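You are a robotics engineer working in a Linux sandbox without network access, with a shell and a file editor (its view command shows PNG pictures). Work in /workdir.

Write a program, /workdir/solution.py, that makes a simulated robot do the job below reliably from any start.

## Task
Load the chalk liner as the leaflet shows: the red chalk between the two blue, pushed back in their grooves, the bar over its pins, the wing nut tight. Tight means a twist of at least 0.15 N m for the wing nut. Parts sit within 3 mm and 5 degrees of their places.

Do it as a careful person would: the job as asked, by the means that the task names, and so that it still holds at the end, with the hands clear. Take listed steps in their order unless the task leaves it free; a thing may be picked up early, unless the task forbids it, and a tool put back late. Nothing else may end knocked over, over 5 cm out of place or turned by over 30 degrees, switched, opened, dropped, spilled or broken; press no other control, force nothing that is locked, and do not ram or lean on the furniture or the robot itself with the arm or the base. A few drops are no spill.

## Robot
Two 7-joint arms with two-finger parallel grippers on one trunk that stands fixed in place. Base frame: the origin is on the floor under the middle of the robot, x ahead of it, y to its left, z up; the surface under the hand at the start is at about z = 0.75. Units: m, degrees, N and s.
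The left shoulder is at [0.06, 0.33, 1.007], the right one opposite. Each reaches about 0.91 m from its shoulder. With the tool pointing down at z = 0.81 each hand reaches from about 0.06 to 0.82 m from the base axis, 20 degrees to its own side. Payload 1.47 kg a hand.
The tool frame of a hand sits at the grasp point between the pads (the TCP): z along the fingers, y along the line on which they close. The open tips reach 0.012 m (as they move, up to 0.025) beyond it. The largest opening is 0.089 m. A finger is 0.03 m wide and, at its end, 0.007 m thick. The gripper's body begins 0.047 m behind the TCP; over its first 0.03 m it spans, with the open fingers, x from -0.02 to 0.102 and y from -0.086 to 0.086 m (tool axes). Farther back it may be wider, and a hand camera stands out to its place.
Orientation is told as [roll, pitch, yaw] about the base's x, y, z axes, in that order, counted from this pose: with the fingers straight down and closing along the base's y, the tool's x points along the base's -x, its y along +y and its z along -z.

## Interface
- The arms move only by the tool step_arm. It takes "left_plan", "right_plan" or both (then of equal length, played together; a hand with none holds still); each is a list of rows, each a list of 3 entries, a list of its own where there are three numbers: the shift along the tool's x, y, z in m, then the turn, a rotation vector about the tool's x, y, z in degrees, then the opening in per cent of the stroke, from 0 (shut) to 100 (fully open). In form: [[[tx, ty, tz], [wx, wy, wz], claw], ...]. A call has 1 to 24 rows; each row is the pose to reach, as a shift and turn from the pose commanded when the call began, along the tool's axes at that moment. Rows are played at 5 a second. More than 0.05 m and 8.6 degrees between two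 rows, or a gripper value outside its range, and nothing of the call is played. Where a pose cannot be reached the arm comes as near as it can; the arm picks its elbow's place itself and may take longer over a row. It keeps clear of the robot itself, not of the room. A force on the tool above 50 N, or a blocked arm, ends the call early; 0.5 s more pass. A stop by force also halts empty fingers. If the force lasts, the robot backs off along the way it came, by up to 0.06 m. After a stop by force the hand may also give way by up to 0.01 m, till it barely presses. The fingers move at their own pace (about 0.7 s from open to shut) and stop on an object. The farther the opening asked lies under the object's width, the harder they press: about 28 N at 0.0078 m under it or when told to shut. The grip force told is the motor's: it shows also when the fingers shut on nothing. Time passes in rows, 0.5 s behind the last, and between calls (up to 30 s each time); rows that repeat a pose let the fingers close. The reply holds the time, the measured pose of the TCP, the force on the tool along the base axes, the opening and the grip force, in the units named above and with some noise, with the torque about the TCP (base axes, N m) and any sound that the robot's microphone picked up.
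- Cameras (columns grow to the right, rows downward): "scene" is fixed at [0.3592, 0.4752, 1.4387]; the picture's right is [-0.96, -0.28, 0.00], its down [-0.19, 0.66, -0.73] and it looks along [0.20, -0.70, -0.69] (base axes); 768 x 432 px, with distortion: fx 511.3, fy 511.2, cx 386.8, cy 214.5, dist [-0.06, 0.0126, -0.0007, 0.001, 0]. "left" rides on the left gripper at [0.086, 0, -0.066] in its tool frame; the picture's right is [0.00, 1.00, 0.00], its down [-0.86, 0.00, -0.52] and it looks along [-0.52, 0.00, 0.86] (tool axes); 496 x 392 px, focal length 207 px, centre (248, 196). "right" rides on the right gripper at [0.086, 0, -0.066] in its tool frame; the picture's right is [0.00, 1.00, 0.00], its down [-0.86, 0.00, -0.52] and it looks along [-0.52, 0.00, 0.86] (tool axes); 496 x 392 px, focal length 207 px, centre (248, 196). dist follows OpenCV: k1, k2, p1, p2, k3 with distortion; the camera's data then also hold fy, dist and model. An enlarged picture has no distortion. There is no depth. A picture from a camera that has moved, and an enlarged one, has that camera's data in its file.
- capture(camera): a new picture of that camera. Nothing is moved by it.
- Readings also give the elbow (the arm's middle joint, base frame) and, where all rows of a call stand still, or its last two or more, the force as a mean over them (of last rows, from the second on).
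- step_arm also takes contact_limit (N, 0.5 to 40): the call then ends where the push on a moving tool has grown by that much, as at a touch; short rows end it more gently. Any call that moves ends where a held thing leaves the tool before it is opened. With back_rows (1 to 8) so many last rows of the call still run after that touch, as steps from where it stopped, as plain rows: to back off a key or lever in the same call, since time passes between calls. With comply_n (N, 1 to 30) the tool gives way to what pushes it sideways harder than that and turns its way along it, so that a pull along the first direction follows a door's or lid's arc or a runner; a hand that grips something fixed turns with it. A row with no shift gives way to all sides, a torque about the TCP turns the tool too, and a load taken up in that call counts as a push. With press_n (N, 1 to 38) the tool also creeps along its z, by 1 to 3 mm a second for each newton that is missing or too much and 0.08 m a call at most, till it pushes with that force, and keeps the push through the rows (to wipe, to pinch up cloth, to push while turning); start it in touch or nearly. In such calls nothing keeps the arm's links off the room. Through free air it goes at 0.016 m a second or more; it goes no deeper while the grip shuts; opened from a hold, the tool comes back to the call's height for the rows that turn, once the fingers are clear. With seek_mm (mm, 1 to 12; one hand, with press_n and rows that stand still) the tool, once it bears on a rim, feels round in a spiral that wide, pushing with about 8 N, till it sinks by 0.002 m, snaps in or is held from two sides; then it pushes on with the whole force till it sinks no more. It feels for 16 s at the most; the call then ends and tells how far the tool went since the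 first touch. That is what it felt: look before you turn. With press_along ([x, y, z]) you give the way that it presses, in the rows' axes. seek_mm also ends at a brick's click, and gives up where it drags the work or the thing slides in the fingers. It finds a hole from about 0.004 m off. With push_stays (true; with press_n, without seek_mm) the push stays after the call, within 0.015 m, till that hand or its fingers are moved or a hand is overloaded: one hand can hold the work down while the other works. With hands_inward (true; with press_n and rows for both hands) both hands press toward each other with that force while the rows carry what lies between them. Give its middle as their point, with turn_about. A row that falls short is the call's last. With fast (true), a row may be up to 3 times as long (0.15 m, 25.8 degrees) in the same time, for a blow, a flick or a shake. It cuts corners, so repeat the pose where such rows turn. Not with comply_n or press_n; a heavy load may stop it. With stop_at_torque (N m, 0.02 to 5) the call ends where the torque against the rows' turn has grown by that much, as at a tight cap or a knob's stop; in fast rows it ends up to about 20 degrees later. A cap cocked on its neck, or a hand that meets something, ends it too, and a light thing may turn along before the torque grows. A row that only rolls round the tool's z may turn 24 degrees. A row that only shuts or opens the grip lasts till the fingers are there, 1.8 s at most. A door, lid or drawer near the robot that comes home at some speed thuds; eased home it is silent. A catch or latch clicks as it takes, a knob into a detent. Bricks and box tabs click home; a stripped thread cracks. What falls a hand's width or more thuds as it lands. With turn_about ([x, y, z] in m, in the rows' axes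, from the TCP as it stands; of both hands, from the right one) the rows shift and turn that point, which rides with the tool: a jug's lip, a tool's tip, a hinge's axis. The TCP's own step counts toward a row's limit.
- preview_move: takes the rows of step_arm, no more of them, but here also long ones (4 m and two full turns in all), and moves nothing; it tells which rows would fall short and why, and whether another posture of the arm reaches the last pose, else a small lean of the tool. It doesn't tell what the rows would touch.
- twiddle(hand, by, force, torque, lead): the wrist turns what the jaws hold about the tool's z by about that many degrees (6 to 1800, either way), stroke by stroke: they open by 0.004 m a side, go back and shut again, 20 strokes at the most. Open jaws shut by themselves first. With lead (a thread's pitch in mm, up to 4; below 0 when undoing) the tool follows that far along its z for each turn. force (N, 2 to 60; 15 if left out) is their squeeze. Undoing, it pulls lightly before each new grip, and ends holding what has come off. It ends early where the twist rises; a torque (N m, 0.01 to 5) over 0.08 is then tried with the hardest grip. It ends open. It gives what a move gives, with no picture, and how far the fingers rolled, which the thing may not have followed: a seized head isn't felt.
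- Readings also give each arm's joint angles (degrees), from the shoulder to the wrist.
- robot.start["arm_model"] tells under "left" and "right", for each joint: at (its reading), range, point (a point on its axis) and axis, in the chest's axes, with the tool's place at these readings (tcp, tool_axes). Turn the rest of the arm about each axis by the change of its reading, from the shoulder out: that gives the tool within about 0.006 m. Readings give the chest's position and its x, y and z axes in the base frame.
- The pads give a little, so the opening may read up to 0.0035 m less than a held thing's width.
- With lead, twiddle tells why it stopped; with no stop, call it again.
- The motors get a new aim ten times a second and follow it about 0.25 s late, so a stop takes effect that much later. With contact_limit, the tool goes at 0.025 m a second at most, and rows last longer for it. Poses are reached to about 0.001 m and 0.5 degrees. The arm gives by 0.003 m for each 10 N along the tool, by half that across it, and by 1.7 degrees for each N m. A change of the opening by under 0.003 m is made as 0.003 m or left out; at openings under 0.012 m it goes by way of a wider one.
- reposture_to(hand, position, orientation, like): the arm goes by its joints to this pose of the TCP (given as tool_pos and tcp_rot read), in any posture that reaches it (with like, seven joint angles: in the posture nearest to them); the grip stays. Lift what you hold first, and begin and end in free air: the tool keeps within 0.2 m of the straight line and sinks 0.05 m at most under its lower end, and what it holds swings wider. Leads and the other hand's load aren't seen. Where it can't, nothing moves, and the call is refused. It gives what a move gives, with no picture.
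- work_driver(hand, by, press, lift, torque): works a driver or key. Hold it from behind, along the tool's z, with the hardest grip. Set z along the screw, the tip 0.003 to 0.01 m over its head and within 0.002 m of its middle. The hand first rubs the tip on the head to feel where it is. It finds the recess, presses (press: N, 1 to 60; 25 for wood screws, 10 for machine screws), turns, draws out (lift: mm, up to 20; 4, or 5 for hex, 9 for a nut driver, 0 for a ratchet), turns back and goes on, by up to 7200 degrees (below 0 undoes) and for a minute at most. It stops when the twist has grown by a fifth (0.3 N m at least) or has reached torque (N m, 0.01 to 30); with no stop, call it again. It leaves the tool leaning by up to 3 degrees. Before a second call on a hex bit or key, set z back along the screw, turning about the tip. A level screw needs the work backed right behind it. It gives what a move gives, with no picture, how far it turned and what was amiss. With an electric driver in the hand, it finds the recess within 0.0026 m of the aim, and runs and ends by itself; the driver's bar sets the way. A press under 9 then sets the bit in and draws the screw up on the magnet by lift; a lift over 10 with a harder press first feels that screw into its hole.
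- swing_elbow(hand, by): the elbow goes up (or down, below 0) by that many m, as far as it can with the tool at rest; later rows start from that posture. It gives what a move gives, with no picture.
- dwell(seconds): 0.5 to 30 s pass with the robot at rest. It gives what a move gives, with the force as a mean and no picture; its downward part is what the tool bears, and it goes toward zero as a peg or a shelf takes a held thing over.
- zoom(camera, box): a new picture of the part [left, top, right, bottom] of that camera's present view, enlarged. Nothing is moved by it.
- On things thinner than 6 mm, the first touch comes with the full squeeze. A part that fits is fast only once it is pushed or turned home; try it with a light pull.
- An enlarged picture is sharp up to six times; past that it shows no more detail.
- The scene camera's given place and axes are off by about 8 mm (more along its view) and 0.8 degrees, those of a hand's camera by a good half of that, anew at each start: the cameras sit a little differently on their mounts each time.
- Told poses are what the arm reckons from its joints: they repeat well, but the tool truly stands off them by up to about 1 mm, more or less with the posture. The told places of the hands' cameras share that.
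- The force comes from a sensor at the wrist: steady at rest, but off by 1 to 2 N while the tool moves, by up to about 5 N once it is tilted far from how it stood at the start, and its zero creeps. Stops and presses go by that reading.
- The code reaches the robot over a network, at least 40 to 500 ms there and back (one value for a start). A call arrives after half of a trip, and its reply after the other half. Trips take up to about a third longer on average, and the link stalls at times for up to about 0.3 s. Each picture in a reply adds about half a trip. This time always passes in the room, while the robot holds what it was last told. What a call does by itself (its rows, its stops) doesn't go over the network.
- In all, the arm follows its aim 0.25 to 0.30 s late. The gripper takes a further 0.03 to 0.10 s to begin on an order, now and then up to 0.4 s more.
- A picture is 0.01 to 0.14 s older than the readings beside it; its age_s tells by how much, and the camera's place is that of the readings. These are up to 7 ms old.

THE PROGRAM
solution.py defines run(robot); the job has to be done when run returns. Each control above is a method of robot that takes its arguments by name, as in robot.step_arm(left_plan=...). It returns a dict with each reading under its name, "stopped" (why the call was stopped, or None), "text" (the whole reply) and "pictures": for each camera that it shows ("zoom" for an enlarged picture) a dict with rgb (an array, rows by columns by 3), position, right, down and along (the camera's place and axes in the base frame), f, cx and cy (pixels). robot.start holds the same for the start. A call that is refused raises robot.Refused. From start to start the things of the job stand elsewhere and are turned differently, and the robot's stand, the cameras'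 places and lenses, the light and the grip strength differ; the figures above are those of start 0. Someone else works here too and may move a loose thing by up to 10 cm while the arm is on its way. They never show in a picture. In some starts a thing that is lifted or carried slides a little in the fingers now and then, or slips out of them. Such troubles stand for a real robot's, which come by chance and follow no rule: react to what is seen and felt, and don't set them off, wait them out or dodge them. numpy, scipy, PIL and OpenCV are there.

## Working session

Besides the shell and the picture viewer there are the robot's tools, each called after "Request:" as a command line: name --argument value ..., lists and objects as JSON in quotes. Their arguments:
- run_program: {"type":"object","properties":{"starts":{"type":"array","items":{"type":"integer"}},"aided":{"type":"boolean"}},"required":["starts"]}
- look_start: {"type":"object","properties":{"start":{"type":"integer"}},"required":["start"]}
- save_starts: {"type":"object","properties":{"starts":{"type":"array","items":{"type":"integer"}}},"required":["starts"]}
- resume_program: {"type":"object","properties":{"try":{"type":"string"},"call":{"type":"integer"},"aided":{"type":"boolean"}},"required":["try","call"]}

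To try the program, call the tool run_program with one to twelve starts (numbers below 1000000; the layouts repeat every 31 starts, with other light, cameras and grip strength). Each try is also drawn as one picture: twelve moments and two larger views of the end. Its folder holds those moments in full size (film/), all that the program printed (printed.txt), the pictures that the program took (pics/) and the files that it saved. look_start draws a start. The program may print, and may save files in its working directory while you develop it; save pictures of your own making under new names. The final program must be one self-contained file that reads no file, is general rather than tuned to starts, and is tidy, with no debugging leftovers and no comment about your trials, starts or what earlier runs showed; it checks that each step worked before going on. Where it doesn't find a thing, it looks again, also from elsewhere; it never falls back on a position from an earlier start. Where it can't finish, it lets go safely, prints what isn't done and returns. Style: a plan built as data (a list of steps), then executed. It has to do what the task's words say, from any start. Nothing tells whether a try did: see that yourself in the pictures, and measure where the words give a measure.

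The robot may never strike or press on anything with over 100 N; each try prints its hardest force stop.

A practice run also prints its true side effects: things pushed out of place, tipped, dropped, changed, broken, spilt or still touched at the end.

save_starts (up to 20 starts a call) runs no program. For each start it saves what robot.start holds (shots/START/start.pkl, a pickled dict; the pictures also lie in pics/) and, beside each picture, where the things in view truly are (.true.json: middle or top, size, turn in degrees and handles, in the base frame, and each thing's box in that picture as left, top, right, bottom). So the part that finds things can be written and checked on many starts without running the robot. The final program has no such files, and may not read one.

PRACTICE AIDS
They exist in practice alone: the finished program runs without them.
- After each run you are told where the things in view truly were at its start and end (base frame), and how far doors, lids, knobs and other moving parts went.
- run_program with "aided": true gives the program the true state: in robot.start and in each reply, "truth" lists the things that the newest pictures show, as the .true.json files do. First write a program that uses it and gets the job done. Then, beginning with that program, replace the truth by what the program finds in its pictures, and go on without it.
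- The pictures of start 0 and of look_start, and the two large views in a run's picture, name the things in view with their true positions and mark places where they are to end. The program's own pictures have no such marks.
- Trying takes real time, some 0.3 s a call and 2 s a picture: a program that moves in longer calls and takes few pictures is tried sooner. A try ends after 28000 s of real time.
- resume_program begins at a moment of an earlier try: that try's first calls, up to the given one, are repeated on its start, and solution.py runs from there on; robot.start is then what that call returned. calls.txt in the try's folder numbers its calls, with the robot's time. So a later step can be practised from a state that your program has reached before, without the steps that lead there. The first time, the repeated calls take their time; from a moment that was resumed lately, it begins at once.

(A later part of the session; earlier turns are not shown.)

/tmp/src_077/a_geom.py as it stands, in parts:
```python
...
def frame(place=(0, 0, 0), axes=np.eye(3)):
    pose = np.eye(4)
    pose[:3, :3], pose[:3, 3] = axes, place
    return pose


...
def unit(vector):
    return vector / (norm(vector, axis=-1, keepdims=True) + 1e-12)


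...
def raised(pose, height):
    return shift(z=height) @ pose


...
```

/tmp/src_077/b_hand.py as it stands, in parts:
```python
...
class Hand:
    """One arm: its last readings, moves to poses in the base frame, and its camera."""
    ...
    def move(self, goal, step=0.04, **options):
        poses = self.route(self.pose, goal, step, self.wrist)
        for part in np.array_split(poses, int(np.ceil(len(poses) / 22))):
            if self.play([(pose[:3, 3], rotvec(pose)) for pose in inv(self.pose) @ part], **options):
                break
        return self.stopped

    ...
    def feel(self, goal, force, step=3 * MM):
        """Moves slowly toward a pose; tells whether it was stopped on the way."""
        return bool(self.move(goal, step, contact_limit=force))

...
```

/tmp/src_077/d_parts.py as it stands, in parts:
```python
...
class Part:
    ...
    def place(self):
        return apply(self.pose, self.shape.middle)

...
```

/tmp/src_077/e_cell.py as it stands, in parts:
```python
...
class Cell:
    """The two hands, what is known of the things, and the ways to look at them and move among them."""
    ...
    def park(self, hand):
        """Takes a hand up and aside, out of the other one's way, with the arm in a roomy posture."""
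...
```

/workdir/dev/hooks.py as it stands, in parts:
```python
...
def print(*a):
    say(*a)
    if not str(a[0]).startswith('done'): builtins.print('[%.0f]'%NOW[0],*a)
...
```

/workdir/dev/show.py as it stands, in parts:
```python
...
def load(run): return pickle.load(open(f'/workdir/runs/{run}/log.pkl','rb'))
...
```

```bash
cd /workdir; cat > /tmp/lst.py <<'E'
import json,glob,sys,numpy as np,os
sys.path.insert(0,'/workdir')
import solution as S
run=sys.argv[1]
calls=[l.split() for l in open(f'runs/{run}/calls.txt')]
pc=[c for c in calls if c[3] in('capture','zoom')]
fs=sorted(glob.glob(f'runs/{run}/pics/*.json'))
print(len(pc),len(fs))
for f in fs:
    n=os.path.basename(f)
    if 'scene' in n: continue
    d=json.load(open(f))
    if 'position' not in d: continue
    R=np.c_[d['right'],d['down'],d['along']]
    print(n,np.round(d['position'],3),np.round(d['along'],2),np.round(d['right'],2))
E
python3 /tmp/lst.py 078_start80 > /tmp/l.txt; head -3 /tmp/l.txt; awk '{print}' /tmp/l.txt | python3 -c "
import sys,re
for l in sys.stdin:
    v=re.findall(r'-?\d+\.\d*',l.split(' ',1)[1]) if '[' in l else None
    if v and float(v[2])<0.875: print(l,end='')
"; ls runs/078_start80/pics | tail -8; grep -n "GRIPPER\|SURROUNDINGS" -A6 dev/src/d_parts.py | head -60
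```

```text
318 321
000_left.json [0.356 0.134 1.109] [ 0.52 -0.   -0.86] [ 0.  1. -0.]
000_right.json [ 0.348 -0.31   1.095] [ 0.52 -0.   -0.86] [ 0.  1. -0.]
080_zoom.json [ 0.67  -0.325  0.86 ] [ 0.    0.51 -0.86] [-1.  0.  0.]
105_zoom.json [ 0.755 -0.249  0.855] [-0.49  0.16 -0.86] [-0.32 -0.95  0.  ]
109_zoom.json [ 0.756 -0.249  0.87 ] [-0.49  0.16 -0.86] [-0.32 -0.95  0.  ]
123_zoom.json [ 0.66  -0.082  0.866] [ 0.   -0.54 -0.84] [ 1. -0.  0.]
124_zoom.json [ 0.66  -0.082  0.866] [ 0.   -0.54 -0.84] [ 1. -0.  0.]
142_zoom.json [ 0.58  -0.326  0.859] [ 0.    0.52 -0.85] [-1.  0. -0.]
160_zoom.json [ 0.625 -0.097  0.873] [-0.01 -0.56 -0.83] [ 1.   -0.01 -0.  ]
161_zoom.json [ 0.625 -0.097  0.873] [-0.01 -0.56 -0.83] [ 1.   -0.01 -0.  ]
165_zoom.json [ 0.624 -0.098  0.866] [-0.   -0.55 -0.83] [ 1.   -0.01  0.  ]
166_zoom.json [ 0.624 -0.098  0.867] [-0.   -0.55 -0.83] [ 1.   -0.01  0.  ]
184_zoom.json [ 0.625 -0.326  0.859] [-0.    0.52 -0.86] [-1.  0.  0.]
187_zoom.json [ 0.625 -0.326  0.874] [-0.    0.52 -0.86] [-1.  0.  0.]
215_zoom.json [ 0.699 -0.215  0.854] [-0.52  0.02 -0.85] [-0.03 -1.   -0.  ]
218_zoom.json [ 0.699 -0.216  0.87 ] [-0.52  0.02 -0.85] [-0.03 -1.   -0.  ]
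231_zoom.json [ 0.589 -0.081  0.865] [-0.   -0.54 -0.84] [ 1.   -0.01  0.  ]
232_zoom.json [ 0.589 -0.081  0.865] [-0.   -0.54 -0.84] [ 1.   -0.01  0.  ]
253_zoom.json [0.533 0.121 0.858] [ 0.52 -0.   -0.86] [-0.  1. -0.]
257_zoom.json [0.534 0.122 0.873] [ 0.52 -0.   -0.86] [ 0.  1. -0.]
289_zoom.json [0.729 0.056 0.854] [-0.17  0.49 -0.85] [-0.94 -0.33 -0.  ]
293_zoom.json [0.728 0.056 0.869] [-0.17  0.49 -0.85] [-0.94 -0.33 -0.  ]
313_zoom.json [0.521 0.165 0.849] [ 0.24 -0.51 -0.82] [0.96 0.01 0.28]
316_zoom.json [0.52  0.165 0.864] [ 0.24 -0.51 -0.82] [0.96 0.01 0.27]
336_zoom.json [ 0.387 -0.01   0.851] [ 0.52 -0.   -0.85] [-0.  1. -0.]
340_zoom.json [ 0.387 -0.01   0.867] [ 0.52 -0.   -0.85] [-0.  1. -0.]
378_zoom.json [ 0.521 -0.12   0.872] [-0.2   0.48 -0.86] [-0.92 -0.39 -0.  ]
384_zoom.json [ 0.524 -0.118  0.842] [-0.22  0.47 -0.85] [-0.91 -0.41  0.01]
387_zoom.json [ 0.524 -0.118  0.857] [-0.22  0.47 -0.86] [-0.91 -0.41  0.01]
407_zoom.json [ 0.507 -0.04   0.846] [ 0.37  0.5  -0.78] [-0.91  0.04 -0.4 ]
410_zoom.json [ 0.507 -0.04   0.861] [ 0.37  0.5  -0.78] [-0.91  0.04 -0.4 ]
429_zoom.json [ 0.383 -0.037  0.872] [ 0.46  0.25 -0.85] [-0.49  0.87 -0.01]
433_zoom.json [ 0.385 -0.038  0.843] [ 0.45  0.26 -0.86] [-0.51  0.86 -0.01]
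436_zoom.json [ 0.385 -0.039  0.858] [ 0.45  0.26 -0.86] [-0.51  0.86 -0.01]
474_zoom.json [ 0.556 -0.057  0.872] [-0.38  0.35 -0.86] [-0.68 -0.73 -0.  ]
478_zoom.json [ 0.557 -0.056  0.842] [-0.38  0.35 -0.86] [-0.67 -0.74  0.  ]
481_zoom.json [ 0.557 -0.056  0.857] [-0.38  0.35 -0.86] [-0.67 -0.74 -0.  ]
501_zoom.json [ 0.51  -0.041  0.846] [ 0.36  0.5  -0.79] [-0.92  0.03 -0.4 ]
504_zoom.json [ 0.51  -0.041  0.861] [ 0.36  0.5  -0.79] [-0.92  0.03 -0.4 ]
524_zoom.json [0.435 0.093 0.872] [ 0.17 -0.49 -0.86] [0.95 0.32 0.  ]
529_zoom.json [0.437 0.093 0.842] [ 0.15 -0.49 -0.86] [ 0.96  0.3  -0.  ]
532_zoom.json [0.438 0.092 0.857] [ 0.15 -0.49 -0.86] [ 0.96  0.3  -0.  ]
553_zoom.json [ 0.52  -0.047  0.847] [ 0.31  0.54 -0.78] [-0.91 -0.07 -0.41]
556_zoom.json [ 0.52  -0.047  0.862] [ 0.31  0.54 -0.78] [-0.91 -0.07 -0.41]
579_zoom.json [ 0.389 -0.055  0.852] [ 0.44  0.27 -0.86] [-0.51  0.86  0.  ]
582_zoom.json [ 0.388 -0.055  0.867] [ 0.44  0.27 -0.86] [-0.51  0.86  0.  ]
621_zoom.json [ 0.387 -0.055  0.851] [ 0.45  0.26 -0.85] [-0.51  0.86 -0.01]
624_zoom.json [ 0.387 -0.055  0.866] [ 0.45  0.26 -0.85] [-0.51  0.86 -0.01]
704_zoom.json [ 0.446 -0.002  0.852] [ 0.25  0.45 -0.86] [-0.87  0.49 -0.  ]
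707_zoom.json [ 0.445 -0.002  0.867] [ 0.25  0.45 -0.86] [-0.87  0.49 -0.  ]
747_zoom.json [ 0.445 -0.003  0.852] [ 0.26  0.44 -0.86] [-0.86  0.51  0.  ]
750_zoom.json [ 0.445 -0.004  0.867] [ 0.26  0.45 -0.85] [-0.86  0.51  0.01]
787_zoom.json [ 0.43  -0.058  0.871] [ 0.43  0.28 -0.86] [-0.55  0.83 -0.  ]
792_zoom.json [ 0.432 -0.057  0.843] [ 0.43  0.28 -0.86] [-0.55  0.84 -0.  ]
795_zoom.json [ 0.431 -0.056  0.858] [ 0.43  0.28 -0.86] [-0.55  0.84 -0.  ]
815_zoom.json [ 0.509 -0.106  0.845] [ 0.36  0.51 -0.78] [-0.92  0.02 -0.4 ]
818_zoom.json [ 0.509 -0.106  0.861] [ 0.36  0.51 -0.78] [-0.92  0.02 -0.4 ]
837_zoom.json [ 0.38  -0.023  0.874] [ 0.49  0.17 -0.86] [-0.33  0.94  0.  ]
842_zoom.json [ 0.381 -0.025  0.843] [ 0.48  0.18 -0.86] [-0.35  0.94  0.  ]
845_zoom.json [ 0.381 -0.024  0.858] [ 0.48  0.18 -0.86] [-0.35  0.94  0.  ]
849_zoom.json [0.457 0.07  0.874] [ 0.54  0.   -0.84] [0.01 1.   0.01]
865_zoom.json [0.52  0.164 0.849] [ 0.24 -0.51 -0.82] [0.96 0.02 0.27]
868_zoom.json [0.52  0.164 0.864] [ 0.24 -0.51 -0.82] [0.96 0.02 0.27]
889_zoom.json [ 0.386 -0.012  0.852] [ 0.52 -0.   -0.86] [-0.01  1.   -0.01]
892_zoom.json [ 0.386 -0.012  0.867] [ 0.52 -0.   -0.86] [-0.01  1.   -0.01]
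981_zoom.json
981_zoom.png
982_zoom.json
982_zoom.png
994_zoom.json
994_zoom.png
995_zoom.json
995_zoom.png
```

```bash
cd /workdir; cp solution.py /tmp/final_078.py; cat > solution.py <<'E'
def run(robot):
    s=robot.start
    for k in s:
        if k not in ('pictures','text','truth','arm_model'): print(k,s[k])
E
sed -n '380,440p' runs/078_start80/calls.txt | tr '\n' ';'
```

```text
380 522.1 s step_arm;381 525.4 s step_arm;382 529.4 s step_arm;383 529.5 s zoom;384 537.5 s step_arm;385 537.7 s zoom;386 546.5 s step_arm;387 547.4 s step_arm;388 547.5 s zoom;389 549.7 s step_arm;390 550.6 s step_arm;391 552.2 s step_arm;392 552.4 s zoom;393 554.2 s step_arm;394 555.7 s step_arm;395 555.9 s zoom;396 557.1 s step_arm;397 557.6 s step_arm;398 559.0 s step_arm;399 560.7 s step_arm;400 560.8 s zoom;401 565.6 s step_arm;402 565.7 s zoom;403 570.9 s step_arm;404 571.1 s zoom;405 573.1 s step_arm;406 573.3 s zoom;407 575.2 s step_arm;408 575.4 s zoom;409 576.5 s step_arm;410 576.6 s zoom;411 577.8 s step_arm;412 577.9 s zoom;413 579.1 s step_arm;414 579.2 s zoom;415 580.4 s step_arm;416 580.5 s zoom;417 581.6 s step_arm;418 581.8 s zoom;419 582.9 s step_arm;420 583.1 s zoom;421 584.2 s step_arm;422 584.4 s zoom;423 585.5 s step_arm;424 585.7 s zoom;425 586.8 s step_arm;426 587.0 s zoom;427 589.6 s step_arm;428 589.8 s zoom;429 596.7 s step_arm;430 597.7 s step_arm;431 597.9 s zoom;432 599.9 s step_arm;433 600.8 s step_arm;434 602.5 s step_arm;435 602.6 s zoom;436 603.8 s step_arm;437 605.8 s step_arm;438 606.0 s zoom;439 607.2 s step_arm;440 609.6 s step_arm;
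```

Request:
resume_program --try "078_start80" --call 560 --aided true

```text
start 80: the program ran to its end; ended at 778 s after 0 calls; force stops 0; side effects: none; picture: runs/079_start80/film.png
truly, at the start (base frame, m): blue chalk middle [0.626, -0.285, 0.775], turned -90.0 degrees; red chalk middle [0.581, -0.285, 0.775], turned -90.0 degrees; blue chalk middle [0.671, -0.285, 0.775], turned -90.0 degrees; clamp bar middle [0.62, 0.12, 0.774], turned 180.0 degrees; wing nut middle [0.7, 0.139, 0.768], turned -72.0 degrees; liner holder middle [0.625, -0.058, 0.781], turned 180.0 degrees; liner parts board middle [0.645, -0.08, 0.764], turned -90.0 degrees; stationery drawer middle [0.414, 0.0, 0.637], slid to 0.0 (shut 0.0, open 0.27); index card middle [0.71, 0.32, 0.751], turned -87.0 degrees
truly, at the end (base frame, m): blue chalk middle [0.589, -0.137, 0.778], turned 90.0 degrees; red chalk middle [0.624, -0.137, 0.778], turned 90.0 degrees; blue chalk middle [0.658, -0.137, 0.778], turned 90.0 degrees; clamp bar middle [0.624, -0.097, 0.787], turned 180.0 degrees; wing nut middle [0.462, -0.011, 0.759], turned -149.0 degrees; liner holder middle [0.624, -0.057, 0.781], turned 180.0 degrees; liner parts board middle [0.645, -0.08, 0.764], turned -90.0 degrees; liner leaflet middle [0.868, -0.078, 0.883], turned -89.0 degrees; stationery drawer middle [0.414, 0.0, 0.637], slid to 0.0 (shut 0.0, open 0.27); manila folder cover middle [0.776, -0.571, 0.759], turned to -0.0 degrees (shut 0.0, open 182.0); white-clipped folder cover middle [0.789, -0.558, 0.766], turned to -0.0 degrees (shut 0.0, open 182.0); navy folder cover middle [0.777, -0.598, 0.754], turned to -0.0 degrees (shut 0.0, open 182.0); navy folder middle [0.782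, -0.585, 0.752], turned -97.0 degrees; index card middle [0.71, 0.32, 0.751], turned -87.0 degrees; white-clipped folder middle [0.795, -0.545, 0.763], turned -98.0 degrees
truly, parts that move: stationery drawer slides from 0 (shut) to 270 (open) mm: 0 at the start, 0 to 0 on the way, 0 at the end; manila folder cover turns from 0 (shut) to 182 (open) degrees: -0 at the start, -0 to -0 on the way, -0 at the end; white-clipped folder cover turns from 0 (shut) to 182 (open) degrees: -0 at the start, -0 to -0 on the way, -0 at the end; navy folder cover turns from 0 (shut) to 182 (open) degrees: -0 at the start, -0 to -0 on the way, -0 at the end
stopped None
time 778.2
left_tool_pos [0.6155, -0.0752, 0.8797]
left_tcp_rot [0.4, 0.1, 100.1]
left_contact_force [0.5, 0.0, -0.4]
left_moment [-0.01, 0.08, -0.02]
left_width 0.0888
left_gripper_force 0.1
left_joint angles [9.7, 67.5, 67.1, 51.4, -58.1, 87.7, -24.2]
left_elbow [0.3261, 0.235, 1.1001]
right_tool_pos [0.4504, -0.4999, 1.007]
right_tcp_rot [0.0, 0.1, -90.1]
right_contact_force [-0.4, -0.1, -0.1]
right_moment [0.0, -0.04, 0.02]
right_width 0.0883
right_gripper_force 0.1
right_joint angles [-111.9, 48.7, 112.3, 117.3, -44.0, 87.1, -77.2]
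right_elbow [0.0281, -0.5401, 1.215]
left joints allow a turn about the tool's z of [150.0, -210.0]
chest position [0.0002, 0.0002, 1.0071]
chest axes [[1.0, 0.0, 0.0], [0.0, 1.0, 0.0], [0.0, 0.0, 1.0]]
hardest press of base, trunk or arm so far 92 N
stops so far 3
```

```bash
cd /workdir; cat solution.py | head; md5sum /tmp/final_078.py; ls runs | tail -3; grep -l "hardest press" -r runs/*/printed.txt runs/*/trace.txt 2>/dev/null | head; cat dev/hooks.py | head -80
```

```text
def run(robot):
    s=robot.start
    for k in s:
        if k not in ('pictures','text','truth','arm_model'): print(k,s[k])
a11b6280202a557dd00abed871c9f065  /tmp/final_078.py
078_start82
078_start83
079_start80
runs/079_start80/printed.txt


# ======== development hooks ========
import pickle, time, traceback
LOG=[]; NOW=[0.0]; TRUTH=[None]; CELL=[None]
def _p6(p): return ' '.join('%.1f'%v for v in np.r_[p[:3,3]*1000,rotvec(p)])
import builtins
def say(*a):
    with open('trace.txt','a') as f: builtins.print('[%6.1f]'%NOW[0],*a,file=f)
def print(*a):
    say(*a)
    if not str(a[0]).startswith('done'): builtins.print('[%.0f]'%NOW[0],*a)
_read=Hand.read
def read(self,reply):
    _read(self,reply); self.moment=np.array(reply[self.side+'_moment']); NOW[0]=reply.get('time',NOW[0])
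    for l in reply.get('text','').split('\n'):
        if l.startswith(self.side+' hand') and ('reach' in l or 'short' in l): say('SHORT',l[:200],self.joints)
        if l.startswith('sound') or 'microphone' in l: say('SOUND',l[:200])
    if self.stopped: say('STOP',self.side,self.stopped[:110],'at',(self.place*1000).round(1),'F',self.force,'M',self.moment)
Hand.read=read
_view=Hand._view
def view_(self,pic):
    v=_view(self,pic); v.n=len(LOG)
    c=CELL[0]
    LOG.append(dict(t=NOW[0],side=self.side,mount=self.mount,w=self.opening,pic={**{k:pic[k] for k in pic if k!='rgb'},'jpg':cv2.imencode('.jpg',pic['rgb'],[1,96])[1]},fits=[],
        board=c.board,parts=[p.pose for p in c.parts]))
    return v
Hand._view=view_
_cinit=Cell.__init__
def cinit(self,robot): _cinit(self,robot); CELL[0]=self
Cell.__init__=cinit
_NAMES={id(HOLDER):'HOLDER',id(CHALK):'CHALK',id(BAR):'BAR',id(NUT):'NUT',id(MAT):'MAT'}
_fit=fit
def fit(views,shape,pose,slack,*a,**k):
    f=_fit(views,shape,pose,slack,*a,**k)
    if len(views)==1 and hasattr(views[0],'n'): LOG[views[0].n]['fits'].append((_NAMES[id(shape)],pose,tuple(slack),f.pose,f.score,f.count))
    return f
_st=Cell.still_there
def st(self,part,view,*a):
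    old=part.pose; n0=len(LOG[view.n]['fits']); r=_st(self,part,view,*a); fs=max(LOG[view.n]['fits'][n0:],key=lambda f:f[4])
    say('  see',part.name,'#%d'%view.n,r,'score %.2f n %d'%fs[4:6],'moved',((part.pose-old)[:3,3]*1000).round(1),'at',_p6(part.pose)); return r
Cell.still_there=st
_cf=Cell.confirm
def cf(self,part):
    r=_cf(self,part); say('  confirm',part.name,'#%d'%(len(LOG)-1),r,'best %.2f'%max([f[4] for f in LOG[-1]['fits']] or [0]),_p6(part.pose)); return r
Cell.confirm=cf
_cl=check_load
def check_load(cell):
    _cl(cell); say('  held #%d'%(len(LOG)-1),_p6(cell.load.held),'score',['%.2f'%f[4] for f in LOG[-1]['fits'][-2:]],'w %.1f'%(cell.load.hand.opening*1000),np.round(cell.load.hand.joints))
_pick=straddle
def straddle(cell,part,hand,grip):
    say('pick',part.name,hand.side,'cost %.2f'%grip.cost,'w %.1f'%(grip.hold.width*1000),'tool',(grip.tool[:3,3]*1000).round(1),'z',grip.tool[:3,2].round(2),'x',grip.tool[:3,0].round(2),'held',_p6(grip.held),np.round(hand.joints)); return _pick(cell,part,hand,grip)
_pd=put_down
def put_down(cell,goal):
    t=goal@inv(cell.load.held); say('put_down',_p6(goal),'tool z',t[:3,2].round(2),'x',t[:3,0].round(2),'wrist_at %.0f'%cell.load.hand.wrist_at(t)); _pd(cell,goal)
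_dr=scoop
def scoop(cell,part): say('scoop',part.name); return _dr(cell,part)
_rk=rake
def rake(cell,part,drag):
    say("rake",part.name,'merit %.3f'%drag.merit,drag.force); _rk(cell,part,drag)
_oh=on_holder
def on_holder(cell,part,seat):
    r=_oh(cell,part,seat)
    if norm(r[0])<0.03: say('  on_holder',part.name,(r[0]*1000).round(2),'%.1f'%r[1])
    return r
_lo=lower
def lower(*a):
    r=_lo(*a); say('  lower ended %.1f above'%(r*1000)); return r
_pb=push_back
def push_back(cell,chalk,seat,short): say('push_back',chalk.name,short); _pb(cell,chalk,seat,short)
_spin=Hand.spin
def spin(self,angle,*a,**k):
    w,z=self.wrist,self.place.copy(); r=_spin(self,angle,*a,**k)
    say('  spin %.0f'%angle,{n:v for n,v in k.items() if n!='turn_about'},'wrist %.0f -> %.0f'%(w,self.wrist),'moved',((self.place-z)*1000).round(2),'z %.1f'%(self.place[2]*1000),'F',self.force,'M',self.moment,'w %.1f'%(self.opening*1000)); return r
Hand.spin=spin
_rp=Hand.reposture
def rp(self,goal): q=self.joints; _rp(self,goal); say('  reposture',self.side,q,'->',self.joints)
Hand.reposture=rp
_os=on_stud
def on_stud(cell,hand):
```

```bash
cd /workdir; ls -la --time-style=full-iso runs/079_start80 /tmp/final_078.py | cut -c24-; sed -n '470,560p' runs/078_start80/calls.txt | tr '\n' ';'; echo; ls runs/078_start80/film; awk '{split($1,a,"_"); if (a[1]+0>=640 && a[1]+0<=790) print}' /tmp/l.txt | head -0; grep -n "reposture" runs/078_start*/calls.txt | awk -F: '{print $1,$3}' | tr '\n' ';'
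```

```text
t 104181 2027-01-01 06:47:22.617897917 +0000 /tmp/final_078.py



ent    4096 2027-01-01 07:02:33.922359995 +0000 .
ent    4096 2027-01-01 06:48:05.854328268 +0000 ..
ent   10978 1970-01-01 00:00:00.000000000 +0000 calls.txt
ent    4096 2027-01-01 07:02:33.918359995 +0000 film
ent 1570278 1970-01-01 00:00:00.000000000 +0000 film.png
ent     822 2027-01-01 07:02:08.070516250 +0000 printed.txt
ent     125 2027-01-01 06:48:05.864302380 +0000 solution.py
470 650.7 s step_arm;471 650.9 s zoom;472 655.6 s step_arm;473 655.8 s zoom;474 661.1 s step_arm;475 662.2 s step_arm;476 665.3 s step_arm;477 668.8 s step_arm;478 669.6 s step_arm;479 669.8 s zoom;480 671.8 s step_arm;481 672.7 s step_arm;482 673.6 s step_arm;483 675.2 s step_arm;484 675.4 s zoom;485 676.6 s step_arm;486 678.1 s step_arm;487 678.2 s zoom;488 679.5 s step_arm;489 682.8 s step_arm;490 686.1 s step_arm;491 687.1 s step_arm;492 687.2 s zoom;493 688.7 s step_arm;494 690.6 s step_arm;495 691.7 s step_arm;496 693.1 s step_arm;497 694.6 s step_arm;498 696.4 s step_arm;499 696.6 s zoom;500 702.1 s step_arm;501 703.0 s step_arm;502 703.2 s zoom;503 705.3 s step_arm;504 706.2 s step_arm;505 707.1 s step_arm;506 708.7 s step_arm;507 708.9 s zoom;508 710.2 s step_arm;509 711.7 s step_arm;510 711.8 s zoom;511 713.1 s step_arm;512 715.6 s step_arm;513 716.6 s step_arm;514 716.8 s zoom;515 718.3 s step_arm;516 720.2 s step_arm;517 721.3 s step_arm;518 722.8 s step_arm;519 724.2 s step_arm;520 727.0 s step_arm;521 727.2 s zoom;522 731.7 s step_arm;523 732.8 s step_arm;524 737.9 s step_arm;525 741.3 s reposture_to;526 744.9 s step_arm;527 745.8 s step_arm;528 745.9 s zoom;529 748.0 s step_arm;530 748.8 s step_arm;531 750.5 s step_arm;532 750.7 s zoom;533 751.9 s step_arm;534 753.3 s step_arm;535 753.5 s zoom;536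 754.9 s step_arm;537 756.3 s step_arm;538 757.9 s step_arm;539 758.0 s zoom;540 763.2 s step_arm;541 763.3 s zoom;542 765.6 s step_arm;543 765.7 s zoom;544 767.7 s step_arm;545 767.8 s zoom;546 769.0 s step_arm;547 769.1 s zoom;548 770.3 s step_arm;549 770.4 s zoom;550 771.6 s step_arm;551 771.7 s zoom;552 772.9 s step_arm;553 773.0 s zoom;554 774.4 s step_arm;555 774.5 s zoom;556 775.6 s step_arm;557 775.8 s zoom;558 777.0 s step_arm;559 777.1 s zoom;560 778.2 s step_arm;
00_0s.png
01_41s.png
02_117s.png
03_165s.png
04_232s.png
05_323s.png
06_502s.png
07_686s.png
08_847s.png
09_990s.png
10_1232s.png
11_1410s.png
runs/078_start74/calls.txt 2 7.8 s reposture_to;runs/078_start74/calls.txt 5 19.9 s reposture_to;runs/078_start74/calls.txt 509 745.5 s reposture_to;runs/078_start75/calls.txt 2 7.6 s reposture_to;runs/078_start75/calls.txt 4 14.8 s reposture_to;runs/078_start75/calls.txt 484 670.8 s reposture_to;runs/078_start76/calls.txt 2 7.5 s reposture_to;runs/078_start76/calls.txt 28 75.1 s reposture_to;runs/078_start76/calls.txt 570 808.0 s reposture_to;runs/078_start77/calls.txt 2 7.6 s reposture_to;runs/078_start77/calls.txt 29 91.0 s reposture_to;runs/078_start77/calls.txt 425 669.1 s reposture_to;runs/078_start78/calls.txt 2 7.7 s reposture_to;runs/078_start78/calls.txt 4 14.9 s reposture_to;runs/078_start78/calls.txt 30 86.3 s reposture_to;runs/078_start78/calls.txt 503 764.7 s reposture_to;runs/078_start79/calls.txt 2 7.6 s reposture_to;runs/078_start79/calls.txt 4 14.4 s reposture_to;runs/078_start79/calls.txt 30 82.7 s reposture_to;runs/078_start79/calls.txt 249 354.4 s reposture_to;runs/078_start79/calls.txt 486 644.3 s reposture_to;runs/078_start80/calls.txt 3 11.3 s reposture_to;runs/078_start80/calls.txt 5 18.4 s reposture_to;runs/078_start80/calls.txt 31 87.8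 s reposture_to;runs/078_start80/calls.txt 525 741.3 s reposture_to;runs/078_start80/calls.txt 1056 1409.7 s reposture_to;runs/078_start81/calls.txt 3 11.6 s reposture_to;runs/078_start81/calls.txt 5 19.2 s reposture_to;runs/078_start81/calls.txt 31 96.2 s reposture_to;runs/078_start81/calls.txt 416 691.6 s reposture_to;runs/078_start82/calls.txt 2 7.6 s reposture_to;runs/078_start82/calls.txt 4 15.1 s reposture_to;runs/078_start82/calls.txt 30 83.8 s reposture_to;runs/078_start82/calls.txt 420 600.1 s reposture_to;runs/078_start83/calls.txt 2 7.8 s reposture_to;runs/078_start83/calls.txt 5 20.1 s reposture_to;runs/078_start83/calls.txt 496 793.0 s reposture_to;
```

```bash
cd /workdir; python3 - <<'E'
import pickle
s=pickle.load(open('shots/73/start.pkl','rb'))
print(s['arm_model']['left'])
print([k for k in s])
E
grep -rl "hardest press" runs/*/ 2>/dev/null | head; python3 - <<'E'
import json,glob,os
calls=[l.split() for l in open('/workdir/runs/078_start80/calls.txt')]
pc=[c for c in calls if c[3] in('capture','zoom')]
fs=sorted([f for f in glob.glob('/workdir/runs/078_start80/pics/*.json') if not os.path.basename(f).startswith('000')],key=lambda f:int(os.path.basename(f).split('_')[0]))
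import numpy as np
for c,f in zip(pc,fs):
    if 330<int(c[0])<565:
        d=json.load(open(f)); z=0.857*np.array(d['along'])-0.515*np.array(d['down']); x=-0.515*np.array(d['along'])-0.857*np.array(d['down'])
        tcp=np.array(d['position'])-0.086*x+0.066*z
        print(c[0],c[1],os.path.basename(f)[:-5],tcp.round(3),'z',z.round(2),'x',x.round(2))
E
```

```text
{'at': [-74.89, -20.07, 37.74, 114.11, 12.21, 82.18, 139.43], 'range': [[-175.0, 175.0], [-116.0, 118.0], [-175.0, 175.0], [-3.0, 181.0], [-175.0, 175.0], [-95.0, 178.0], [-175.0, 175.0]], 'point': [[0.06, 0.33, 0.0], [0.06, 0.33, 0.0], [0.0338, 0.2329, 0.2752], [0.075, 0.2622, 0.2895], [0.3513, 0.4771, 0.3179], [0.3513, 0.4771, 0.3179], [0.409, 0.5265, 0.2209]], 'axis': [[0.0, 0.0, -1.0], [-0.9654, 0.2607, 0.0], [0.0895, 0.3313, -0.9393], [-0.6136, 0.7612, 0.21], [-0.7526, -0.6443, 0.136], [-0.6503, 0.7597, 0.0005], [0.0003, -0.0004, 1.0]], 'slides': [False, False, False, False, False, False, False], 'tcp': [0.4089, 0.5266, 0.0711], 'tool_axes': [[-1.0, 0.0001, 0.0003], [0.0001, 1.0, 0.0004], [-0.0003, 0.0004, -1.0]]}
['stopped', 'text', 'time', 'left_tool_pos', 'left_tcp_rot', 'left_contact_force', 'left_moment', 'left_width', 'left_gripper_force', 'left_joint angles', 'left_elbow', 'right_tool_pos', 'right_tcp_rot', 'right_contact_force', 'right_moment', 'right_width', 'right_gripper_force', 'right_joint angles', 'right_elbow', 'chest position', 'chest axes', 'pictures', 'arm_model']
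runs/079_start80/printed.txt
331 459.9 369_zoom [ 0.615 -0.074  0.88 ] z [ 0. -0. -1.] x [ 0.17 -0.98  0.  ]
333 461.1 371_zoom [ 0.616 -0.074  0.88 ] z [ 0. -0. -1.] x [ 0.17 -0.98  0.  ]
335 462.4 373_zoom [ 0.615 -0.076  0.879] z [ 0.01  0.01 -1.  ] x [ 0.17 -0.98 -0.01]
337 464.4 375_zoom [0.479 0.006 0.857] z [-0. -0. -1.] x [ 0.17 -0.99 -0.  ]
340 470.8 378_zoom [ 0.488 -0.041  0.806] z [ 0.  0. -1.] x [ 0.39 -0.92 -0.  ]
345 476.4 384_zoom [ 0.489 -0.039  0.776] z [-0.01  0.   -1.  ] x [ 0.41 -0.91 -0.  ]
348 479.7 387_zoom [ 0.488 -0.039  0.791] z [-0.01  0.   -1.  ] x [ 0.41 -0.91 -0.  ]
352 484.2 391_zoom [0.541 0.061 0.808] z [ 0.25 -0.47 -0.85] x [-0.13 -0.88  0.45]
359 493.6 398_zoom [0.523 0.091 0.87 ] z [-0. -0. -1.] x [ 0.5  -0.87  0.  ]
362 500.3 401_zoom [0.539 0.045 0.815] z [ 0.4  -0.   -0.91] x [-0.01 -1.   -0.  ]
367 506.0 407_zoom [0.537 0.044 0.785] z [ 0.4  -0.02 -0.91] x [-0.04 -1.    0.  ]
370 508.9 410_zoom [0.537 0.044 0.8  ] z [ 0.4  -0.02 -0.91] x [-0.04 -1.    0.  ]
374 514.0 414_zoom [ 0.462 -0.     0.798] z [ 0.1  -0.93 -0.35] x [-0.06 -0.35  0.93]
383 529.5 424_zoom [0.477 0.032 0.859] z [ 0.01  0.   -1.  ] x [-0.17 -0.98 -0.01]
385 537.7 426_zoom [0.452 0.048 0.857] z [ 0.  0. -1.] x [ 0.16 -0.99 -0.  ]
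388 547.5 429_zoom [0.459 0.005 0.806] z [ 0.01 -0.01 -1.  ] x [-0.87 -0.49 -0.01]
392 552.4 433_zoom [0.46  0.005 0.777] z [ 0.   -0.01 -1.  ] x [-0.86 -0.51 -0.  ]
395 555.9 436_zoom [0.46  0.005 0.792] z [ 0.01 -0.01 -1.  ] x [-0.86 -0.51 -0.  ]
400 560.8 442_zoom [0.482 0.043 0.857] z [ 0.01  0.   -1.  ] x [-0.5  -0.86 -0.01]
402 565.7 444_zoom [0.5   0.048 0.856] z [-0.01 -0.   -1.  ] x [-0.17 -0.98  0.  ]
404 571.1 446_zoom [ 0.616 -0.013  0.883] z [ 0.  0. -1.] x [ 0.17 -0.99 -0.  ]
406 573.3 448_zoom [ 0.617 -0.074  0.881] z [ 0.  0. -1.] x [ 0.17 -0.99 -0.  ]
408 575.4 450_zoom [ 0.615 -0.075  0.879] z [ 0.  0. -1.] x [ 0.17 -0.99 -0.  ]
410 576.6 452_zoom [ 0.616 -0.074  0.88 ] z [-0. -0. -1.] x [ 0.18 -0.98 -0.  ]
412 577.9 454_zoom [ 0.616 -0.076  0.88 ] z [ 0.  0. -1.] x [ 0.17 -0.99 -0.  ]
414 579.2 456_zoom [ 0.616 -0.075  0.88 ] z [-0. -0. -1.] x [ 0.17 -0.99 -0.  ]
416 580.5 458_zoom [ 0.616 -0.074  0.88 ] z [ 0.  0. -1.] x [ 0.18 -0.98 -0.  ]
418 581.8 460_zoom [ 0.616 -0.075  0.88 ] z [-0. -0. -1.] x [ 0.17 -0.99 -0.  ]
420 583.1 462_zoom [ 0.616 -0.074  0.88 ] z [ 0.    0.01 -1.  ] x [ 0.17 -0.99 -0.01]
422 584.4 464_zoom [ 0.616 -0.075  0.879] z [-0.  0. -1.] x [ 0.17 -0.98 -0.  ]
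424 585.7 466_zoom [ 0.617 -0.074  0.88 ] z [ 0.  0. -1.] x [ 0.17 -0.98 -0.  ]
426 587.0 468_zoom [ 0.615 -0.075  0.88 ] z [-0. -0. -1.] x [ 0.17 -0.98 -0.  ]
428 589.8 471_zoom [0.485 0.047 0.857] z [ 0. -0. -1.] x [ 0.17 -0.98  0.  ]
431 597.9 474_zoom [0.493 0.002 0.806] z [-0.  0. -1.] x [ 0.73 -0.68 -0.  ]
435 602.6 478_zoom [0.493 0.002 0.776] z [-0.  0. -1.] x [ 0.74 -0.67 -0.  ]
438 606.0 481_zoom [0.493 0.002 0.791] z [-0.  0. -1.] x [ 0.74 -0.67 -0.  ]
442 610.6 485_zoom [0.542 0.06  0.809] z [ 0.25 -0.45 -0.86] x [-0.13 -0.89  0.43]
449 620.2 493_zoom [0.524 0.091 0.869] z [ 0. -0. -1.] x [ 0.5  -0.87  0.  ]
452 627.0 496_zoom [0.539 0.043 0.816] z [ 0.4   0.   -0.92] x [ 0.01 -1.   -0.  ]
457 632.8 501_zoom [0.539 0.044 0.785] z [ 0.4  -0.01 -0.92] x [-0.03 -1.    0.  ]
460 635.7 504_zoom [0.539 0.044 0.801] z [ 0.4  -0.01 -0.92] x [-0.03 -1.   -0.  ]
464 640.9 508_zoom [0.464 0.    0.798] z [ 0.06 -0.92 -0.38] x [-0.05 -0.38  0.92]
471 650.9 516_zoom [0.477 0.029 0.859] z [-0.01  0.   -1.  ] x [-0.17 -0.98 -0.  ]
473 655.8 518_zoom [0.456 0.054 0.856] z [ 0. -0. -1.] x [ 0.18 -0.98  0.  ]
479 669.8 524_zoom [0.463 0.011 0.806] z [ 0.  0. -1.] x [-0.32  0.95  0.  ]
484 675.4 529_zoom [0.463 0.011 0.776] z [-0.  0. -1.] x [-0.3   0.95  0.  ]
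487 678.2 532_zoom [0.463 0.01  0.791] z [-0. -0. -1.] x [-0.3   0.96 -0.  ]
492 687.2 538_zoom [0.541 0.06  0.809] z [ 0.26 -0.46 -0.84] x [-0.16 -0.89  0.44]
499 696.6 545_zoom [0.54  0.094 0.869] z [ 0.    0.01 -1.  ] x [ 0.17 -0.98 -0.01]
502 703.2 548_zoom [0.539 0.041 0.816] z [ 0.4   0.02 -0.92] x [ 0.06 -1.   -0.  ]
507 708.9 553_zoom [0.54  0.041 0.787] z [ 0.41  0.03 -0.91] x [ 0.08 -1.   -0.  ]
510 711.8 556_zoom [0.54  0.041 0.802] z [ 0.4   0.03 -0.91] x [ 0.08 -1.   -0.  ]
514 716.8 560_zoom [ 0.455 -0.002  0.799] z [ 0.56 -0.74 -0.37] x [ 0.18 -0.32  0.93]
521 727.2 568_zoom [0.457 0.029 0.86 ] z [-0. -0. -1.] x [ 0.17 -0.98  0.  ]
528 745.9 575_zoom [ 0.462 -0.01   0.816] z [ 0.   -0.01 -1.  ] x [-0.86 -0.51 -0.  ]
532 750.7 579_zoom [ 0.462 -0.01   0.786] z [ 0.  0. -1.] x [-0.86 -0.51 -0.  ]
535 753.5 582_zoom [ 0.462 -0.01   0.801] z [ 0.  0. -1.] x [-0.86 -0.51 -0.  ]
539 758.0 586_zoom [0.487 0.029 0.859] z [ 0.  0. -1.] x [-0.5  -0.87 -0.  ]
541 763.3 589_zoom [ 0.631 -0.014  0.882] z [-0.  0. -1.] x [-0.18 -0.98 -0.  ]
543 765.7 591_zoom [ 0.617 -0.074  0.881] z [ 0.  0. -1.] x [ 0.17 -0.98 -0.  ]
545 767.8 593_zoom [ 0.615 -0.074  0.879] z [ 0.  0. -1.] x [ 0.17 -0.98 -0.  ]
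547 769.1 595_zoom [ 0.615 -0.076  0.88 ] z [ 0.  0. -1.] x [ 0.17 -0.98 -0.  ]
549 770.4 597_zoom [ 0.616 -0.074  0.88 ] z [ 0.  0. -1.] x [ 0.17 -0.98 -0.  ]
551 771.7 599_zoom [ 0.616 -0.075  0.879] z [ 0.  0. -1.] x [ 0.17 -0.98 -0.  ]
553 773.0 601_zoom [ 0.616 -0.074  0.88 ] z [-0.01 -0.   -1.  ] x [ 0.17 -0.98 -0.  ]
555 774.5 603_zoom [ 0.615 -0.075  0.88 ] z [ 0.  0. -1.] x [ 0.17 -0.98 -0.  ]
557 775.8 605_zoom [ 0.615 -0.075  0.879] z [ 0.  0. -1.] x [ 0.17 -0.98 -0.  ]
559 777.1 607_zoom [ 0.616 -0.074  0.88 ] z [ 0.  0. -1.] x [ 0.17 -0.98 -0.  ]
561 778.4 609_zoom [ 0.615 -0.075  0.88 ] z [-0.01 -0.   -1.  ] x [ 0.17 -0.98 -0.  ]
563 779.7 611_zoom [ 0.616 -0.075  0.88 ] z [ 0.  0. -1.] x [ 0.17 -0.98 -0.  ]
```

```bash
cd /workdir; cat dev/x_head.py | head -50; grep -n "GRIPPER\b" -B1 -A8 dev/src/a_geom.py dev/src/c_view.py dev/src/d_parts.py | head -70; grep -n "SURROUNDINGS" -A4 dev/src/[abcd]*.py | head -20
cat > dev/x21.py <<'E'
def P(p,z,x):
    z=unit(np.array(z,float)); x=np.array(x,float); x=unit(x-z*(x@z)); return frame(p,np.c_[x,np.cross(z,x),z])
def _run(robot):
    cell=Cell(robot); last={}
    rd=Hand.read
    def read(self,reply):
        rd(self,reply); self.elbow=reply[self.side+'_elbow']; self.hp=[v for k,v in reply.items() if 'hardest' in k]
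    Hand.read=read
    def tell(h,n): builtins.print(n,h.side,h.place.round(3),h.joints,h.elbow,h.hp,h.force,h.stopped)
    for h in cell.hands: cell.park(h)
    for h,seq in ((cell.right,[P((.463,.011,.83),(0,0,-1),(-.3,.95,0)),P((.541,.06,.83),(.26,-.46,-.84),(-.16,-.89,.44)),P((.54,.094,.869),(0,0,-1),(.17,-.98,0)),
                   P((.54,.041,.83),(.4,.03,-.91),(.08,-1,0)),P((.455,-.002,.83),(.56,-.74,-.37),(.18,-.32,.93))]),
                  (cell.left,[P((.493,.002,.83),(0,0,-1),(.74,-.67,0)),P((.541,.06,.83),(.26,-.46,-.84),(-.16,-.89,.44)),P((.54,.094,.869),(0,0,-1),(.5,-.87,0)),
                   P((.54,.041,.83),(.4,.0,-.91),(.0,-1,0)),P((.462,0,.83),(.1,-.93,-.35),(-.06,-.35,.93))])):
        h.asked=0.045
        for k,p in enumerate(seq):
            h.move(p,0.02); tell(h,k)
        for z in (.81,.799,.789,.783,.779,.776,.773):
            h.feel(raised(p,z-p[2,3]),4); tell(h,z)
            if h.hp or h.stopped: break
        h.move(p,0.02); tell(h,'up')
        cell.parked.discard(h); cell.park(h); tell(h,'parked')
E
dev/xb.sh dev/x21.py
```

```text
def restore(robot,run):
    s=pickle.load(open(f'/workdir/runs/{run}/state.pkl','rb')); now=dict(robot.start)
    class R:
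        start={**s['start'],**{k:v for k,v in now.items() if k!='pictures'}}
        def __getattr__(self,n): return getattr(robot,n)
    cell=Cell(R()); cell.board=s['board']
    for h,m in zip(cell.hands,s['mounts']): h.mount=m
    for p,q in zip(cell.parts,s['parts']): p.pose=q
    cell.parked={h for h in cell.hands if h.side in s['parked']}
    return cell
def snap(cell,hand,part,tag='',m=12*MM):
    v=hand.close_up(around(part.shape,part.pose,m))
    f=fit([v],part.shape,part.pose,(4,4,4,15,15,15),(),part.colour)
    say('snap #%d'%v.n,tag,'%.2f'%f.score,_p6(f.pose),'up',f.pose[2,:3].round(2),'w %.1f'%(hand.opening*1000),'sq',hand.squeeze,'F',hand.force,'z %.1f'%(hand.place[2]*1000)); return f
def refit(cell,hand,part,tag=''):
    f=snap(cell,hand,part,tag); part.pose=cell.nut.put(f.pose,partial(cell.level,part)); return f
def from_log(robot,run,start,t,parked):
    L=pickle.load(open(f'/workdir/runs/{run}/log.pkl','rb')); now=dict(robot.start); s0=pickle.load(open(f'/workdir/shots/{start}/start.pkl','rb'))
    class R:
        start={**s0,**{k:v for k,v in now.items() if k!='pictures'}}
        def __getattr__(self,n): return getattr(robot,n)
    cell=Cell(R()); e=[e for e in L if e['t']>=t][0]; cell.board=e['board']
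    for h in cell.hands: h.mount=[e for e in L if e['side']==h.side][-1]['mount'] if sum(e['side']==h.side for e in L)>4 else h.mount
    for p,q in zip(cell.parts,e['parts']): p.pose=q
    cell.parked={h for h in cell.hands if h.side in parked}
    return cell
def slides(cell,hand,tag):
    H=cell.holder.pose; v=hand.close_up(apply(H, box((-58, 58), (-108, 30), (5, 32)) * MM)); out=[]
    h=fit([v],HOLDER,H,(3,3,2,2,2,3),[(BAR,H@BAR_SEAT)]).pose
    for k,c in enumerate(cell.chalks):
        p=H@CHALK_SEATS[k]; others=[(BAR,H@BAR_SEAT)]
        f=fit([v],CHALK,p@shift(c.slide([v],p,others)),RESTING,others,c.colour); out.append('%6.1f'%((inv(p)@f.pose)[0,3]*1000))
    say('SL #%d'%v.n,tag,*out,'holder',_p6(inv(H)@h),'tcp',(hand.place*1000).round(1),'F',hand.force,'M',hand.moment)
def go_on(cell,first=READY,last=None):
    names=[s.name for s in PLAN]; setbacks,number=Counter(),names.index(first)
    while number<len(PLAN):
        step=PLAN[number]
        if attempt(step.action,cell,*step.arguments):
            print('done:',step.name); number+=1
            if step.name==last: return
            continue
        setbacks[step.name]+=1; attempt(make_safe,cell)
        if setbacks[step.name]>step.setbacks: print('NOT DONE',names[number:]); return
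        number=names.index(step.resume or step.name)
dev/src/a_geom.py-269-GIVE = 0.55 * MM    # by how much the arm and its drives give along the tool for each newton
dev/src/a_geom.py:270:GRIPPER = Shape([box((-20, 102), (-86, 86), (-77, -47)), box((-30, 118), (-60, 60), (-110, -66)),
dev/src/a_geom.py-271-                 box((-50, 50), (-50, 50), (-290, -110))], spacing=15)
dev/src/a_geom.py-272-CAMERA = frame((0.0865, 0, -0.0664), rot((0, -31.14, 0)) @ rot((0, 0, 90)))
dev/src/a_geom.py-273-
dev/src/a_geom.py-274-
dev/src/a_geom.py-275-def tip_reach(opening):
dev/src/a_geom.py-276-    """How far the fingertips stand beyond the TCP; they swing on an arc as they open."""
dev/src/a_geom.py-277-    return float(np.interp(opening, np.array([0, 10, 20, 35, 50, 70, 89]) * MM,
dev/src/a_geom.py-278-                           np.array([24.2, 24.8, 24.9, 24.3, 22.7, 18.5, 13]) * MM))
dev/src/a_geom.py:226:SURROUNDINGS = Shape(
dev/src/a_geom.py-227-    [box((-900, 900), (-900, 900), (-100, -12)),
dev/src/a_geom.py-228-     [(x, y, z) for x, z in ((135, -12), (330, 255), (330, -12)) for y in (-290, 290)]], spacing=500)
dev/src/a_geom.py-229-
dev/src/a_geom.py-230-# The holder's frame: under the middle of its head's rear edge, y along the handle.
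```

Request:
run_program --starts '[80]' --aided true

```text
start 80: the program ran to its end; ended at 99 s after 42 calls; force stops 0; side effects: none; picture: runs/080_start80/film.png
truly, at the start (base frame, m): blue chalk middle [0.626, -0.285, 0.775], turned -90.0 degrees; red chalk middle [0.581, -0.285, 0.775], turned -90.0 degrees; blue chalk middle [0.671, -0.285, 0.775], turned -90.0 degrees; clamp bar middle [0.62, 0.12, 0.774], turned 180.0 degrees; wing nut middle [0.7, 0.139, 0.768], turned -72.0 degrees; liner holder middle [0.625, -0.058, 0.781], turned 180.0 degrees; liner parts board middle [0.645, -0.08, 0.764], turned -90.0 degrees; stationery drawer middle [0.414, 0.0, 0.637], slid to 0.0 (shut 0.0, open 0.27); index card middle [0.71, 0.32, 0.751], turned -87.0 degrees
truly, at the end (base frame, m): blue chalk middle [0.626, -0.285, 0.775], turned -90.0 degrees; red chalk middle [0.581, -0.285, 0.775], turned -90.0 degrees; blue chalk middle [0.671, -0.285, 0.775], turned -90.0 degrees; clamp bar middle [0.62, 0.12, 0.774], turned 180.0 degrees; wing nut middle [0.7, 0.139, 0.768], turned -72.0 degrees; index card middle [0.71, 0.32, 0.751], turned -87.0 degrees; manila folder cover middle [0.776, -0.571, 0.759], turned to -0.0 degrees (shut 0.0, open 182.0); white-clipped folder cover middle [0.789, -0.558, 0.766], turned to -0.0 degrees (shut 0.0, open 182.0); navy folder cover middle [0.777, -0.598, 0.754], turned to -0.0 degrees (shut 0.0, open 182.0); navy folder middle [0.782, -0.585, 0.752], turned -97.0 degrees; white-clipped folder middle [0.795, -0.545, 0.763], turned -98.0 degrees
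truly, parts that move: stationery drawer slides from 0 (shut) to 270 (open) mm: 0 at the start, 0 to 0 on the way, 0 at the end; manila folder cover turns from 0 (shut) to 182 (open) degrees: -0 at the start, -0 to -0 on the way, -0 at the end; white-clipped folder cover turns from 0 (shut) to 182 (open) degrees: -0 at the start, -0 to -0 on the way, -0 at the end; navy folder cover turns from 0 (shut) to 182 (open) degrees: -0 at the start, -0 to -0 on the way, -0 at the end
] [54.1, 49.8, 11.5, 93.4, -63.5, 92.5, 152.5] [0.202, -0.1161, 1.157] [] [ 0.2 -1.2  0.5] None
0.779 right [ 0.455 -0.002  0.78 ] [54.2, 50.3, 11.4, 92.9, -63.2, 92.7, 152.7] [0.2028, -0.1139, 1.1549] [] [ 0.4 -1.1  0.7] None
0.776 right [ 0.455 -0.002  0.777] [54.2, 50.8, 11.3, 92.6, -63.2, 92.5, 152.9] [0.2029, -0.1131, 1.153] [] [ 0.2 -0.8  0.6] None
0.773 right [ 0.455 -0.002  0.774] [54.1, 50.9, 11.3, 92.9, -63.5, 92.1, 152.5] [0.204, -0.1129, 1.152] [] [ 0.  -0.7  2.7] None
up right [ 0.454 -0.003  0.829] [54.0, 43.5, 11.8, 95.8, -62.1, 94.2, 149.7] [0.1919, -0.13, 1.184] [] [ 0.7 -1.1  0.6] None
parked right [ 0.45  -0.5    1.007] [-112.0, 48.6, 112.3, 117.4, -44.0, 87.0, -77.6] [0.028, -0.54, 1.216] [] [-0.5  0.2  0. ] None
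0 left [0.493 0.002 0.83 ] [-9.2, 36.0, 53.2, 107.8, -35.0, 54.5, 18.1] [0.2621, 0.3201, 1.225] [] [ 0.3  0.3 -0.1] None
1 left [0.54  0.059 0.832] [-42.7, 44.1, 64.3, 127.7, -59.4, 14.9, -34.1] [0.2542, 0.4442, 1.202] [] [-0.2 -0.2  0.2] None
2 left [0.541 0.095 0.869] [-27.4, 34.3, 62.1, 108.3, -35.3, 59.2, -9.8] [0.246, 0.3741, 1.2349] [] [0.4 0.1 0.1] None
3 left [0.54  0.041 0.829] [-17.3, 31.1, 54.2, 119.8, -68.6, 38.7, -6.6] [0.2421, 0.3419, 1.242] [] [ 0.2  0.4 -0.2] None
4 left [0.462 0.    0.83 ] [-27.1, 58.2, 38.7, 121.5, -96.1, -37.6, 4.1] [0.316, 0.4241, 1.126] [] [-0.1  0.1 -0.1] None
0.81 left [ 0.462 -0.001  0.81 ] [-26.3, 61.5, 37.5, 120.2, -95.6, -37.2, 1.3] [0.323, 0.424, 1.11] [] [-0.1  0.2 -0.1] None
0.799 left [0.462 0.001 0.799] [-25.6, 63.5, 36.4, 118.6, -96.7, -38.0, 0.9] [0.3269, 0.423, 1.0999] [] [ 0.1  0.1 -0.2] None
0.789 left [ 0.462 -0.     0.789] [-25.6, 64.9, 36.2, 118.8, -95.3, -37.1, -1.4] [0.3289, 0.4243, 1.0931] [] [-0.1  0.1 -0.1] None
0.783 left [ 0.463 -0.     0.784] [-25.3, 65.8, 35.8, 118.1, -95.4, -37.2, -1.8] [0.33, 0.424, 1.0879] [] [-0.2  0.1 -0.2] None
0.779 left [0.461 0.001 0.779] [-25.7, 67.0, 35.7, 118.4, -94.6, -37.3, -3.5] [0.331, 0.427, 1.0821] [] [ 0.1  0.1 -0.1] None
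0.776 left [ 0.463 -0.     0.776] [-25.2, 67.0, 35.5, 117.8, -94.8, -37.0, -2.9] [0.3321, 0.4239, 1.0819] [] [-0.1 -0.1 -0.1] None
0.773 left [ 0.462 -0.001  0.775] [-24.7, 67.4, 35.1, 117.0, -95.8, -37.7, -2.1] [0.3329, 0.422, 1.0798] [] [ 0.6 -0.6  3.1] None
up left [0.462 0.001 0.827] [-27.4, 58.6, 38.9, 121.3, -96.7, -37.0, 4.2] [0.3158, 0.4259, 1.1249] [] [ 0.3  0.8 -0.6] None
parked left [0.45  0.5   1.007] [-111.9, 48.4, 112.1, 117.1, -43.7, 87.2, -77.6] [0.028, 0.5391, 1.2159] [] [ 0.4  0.2 -0.1] None
```

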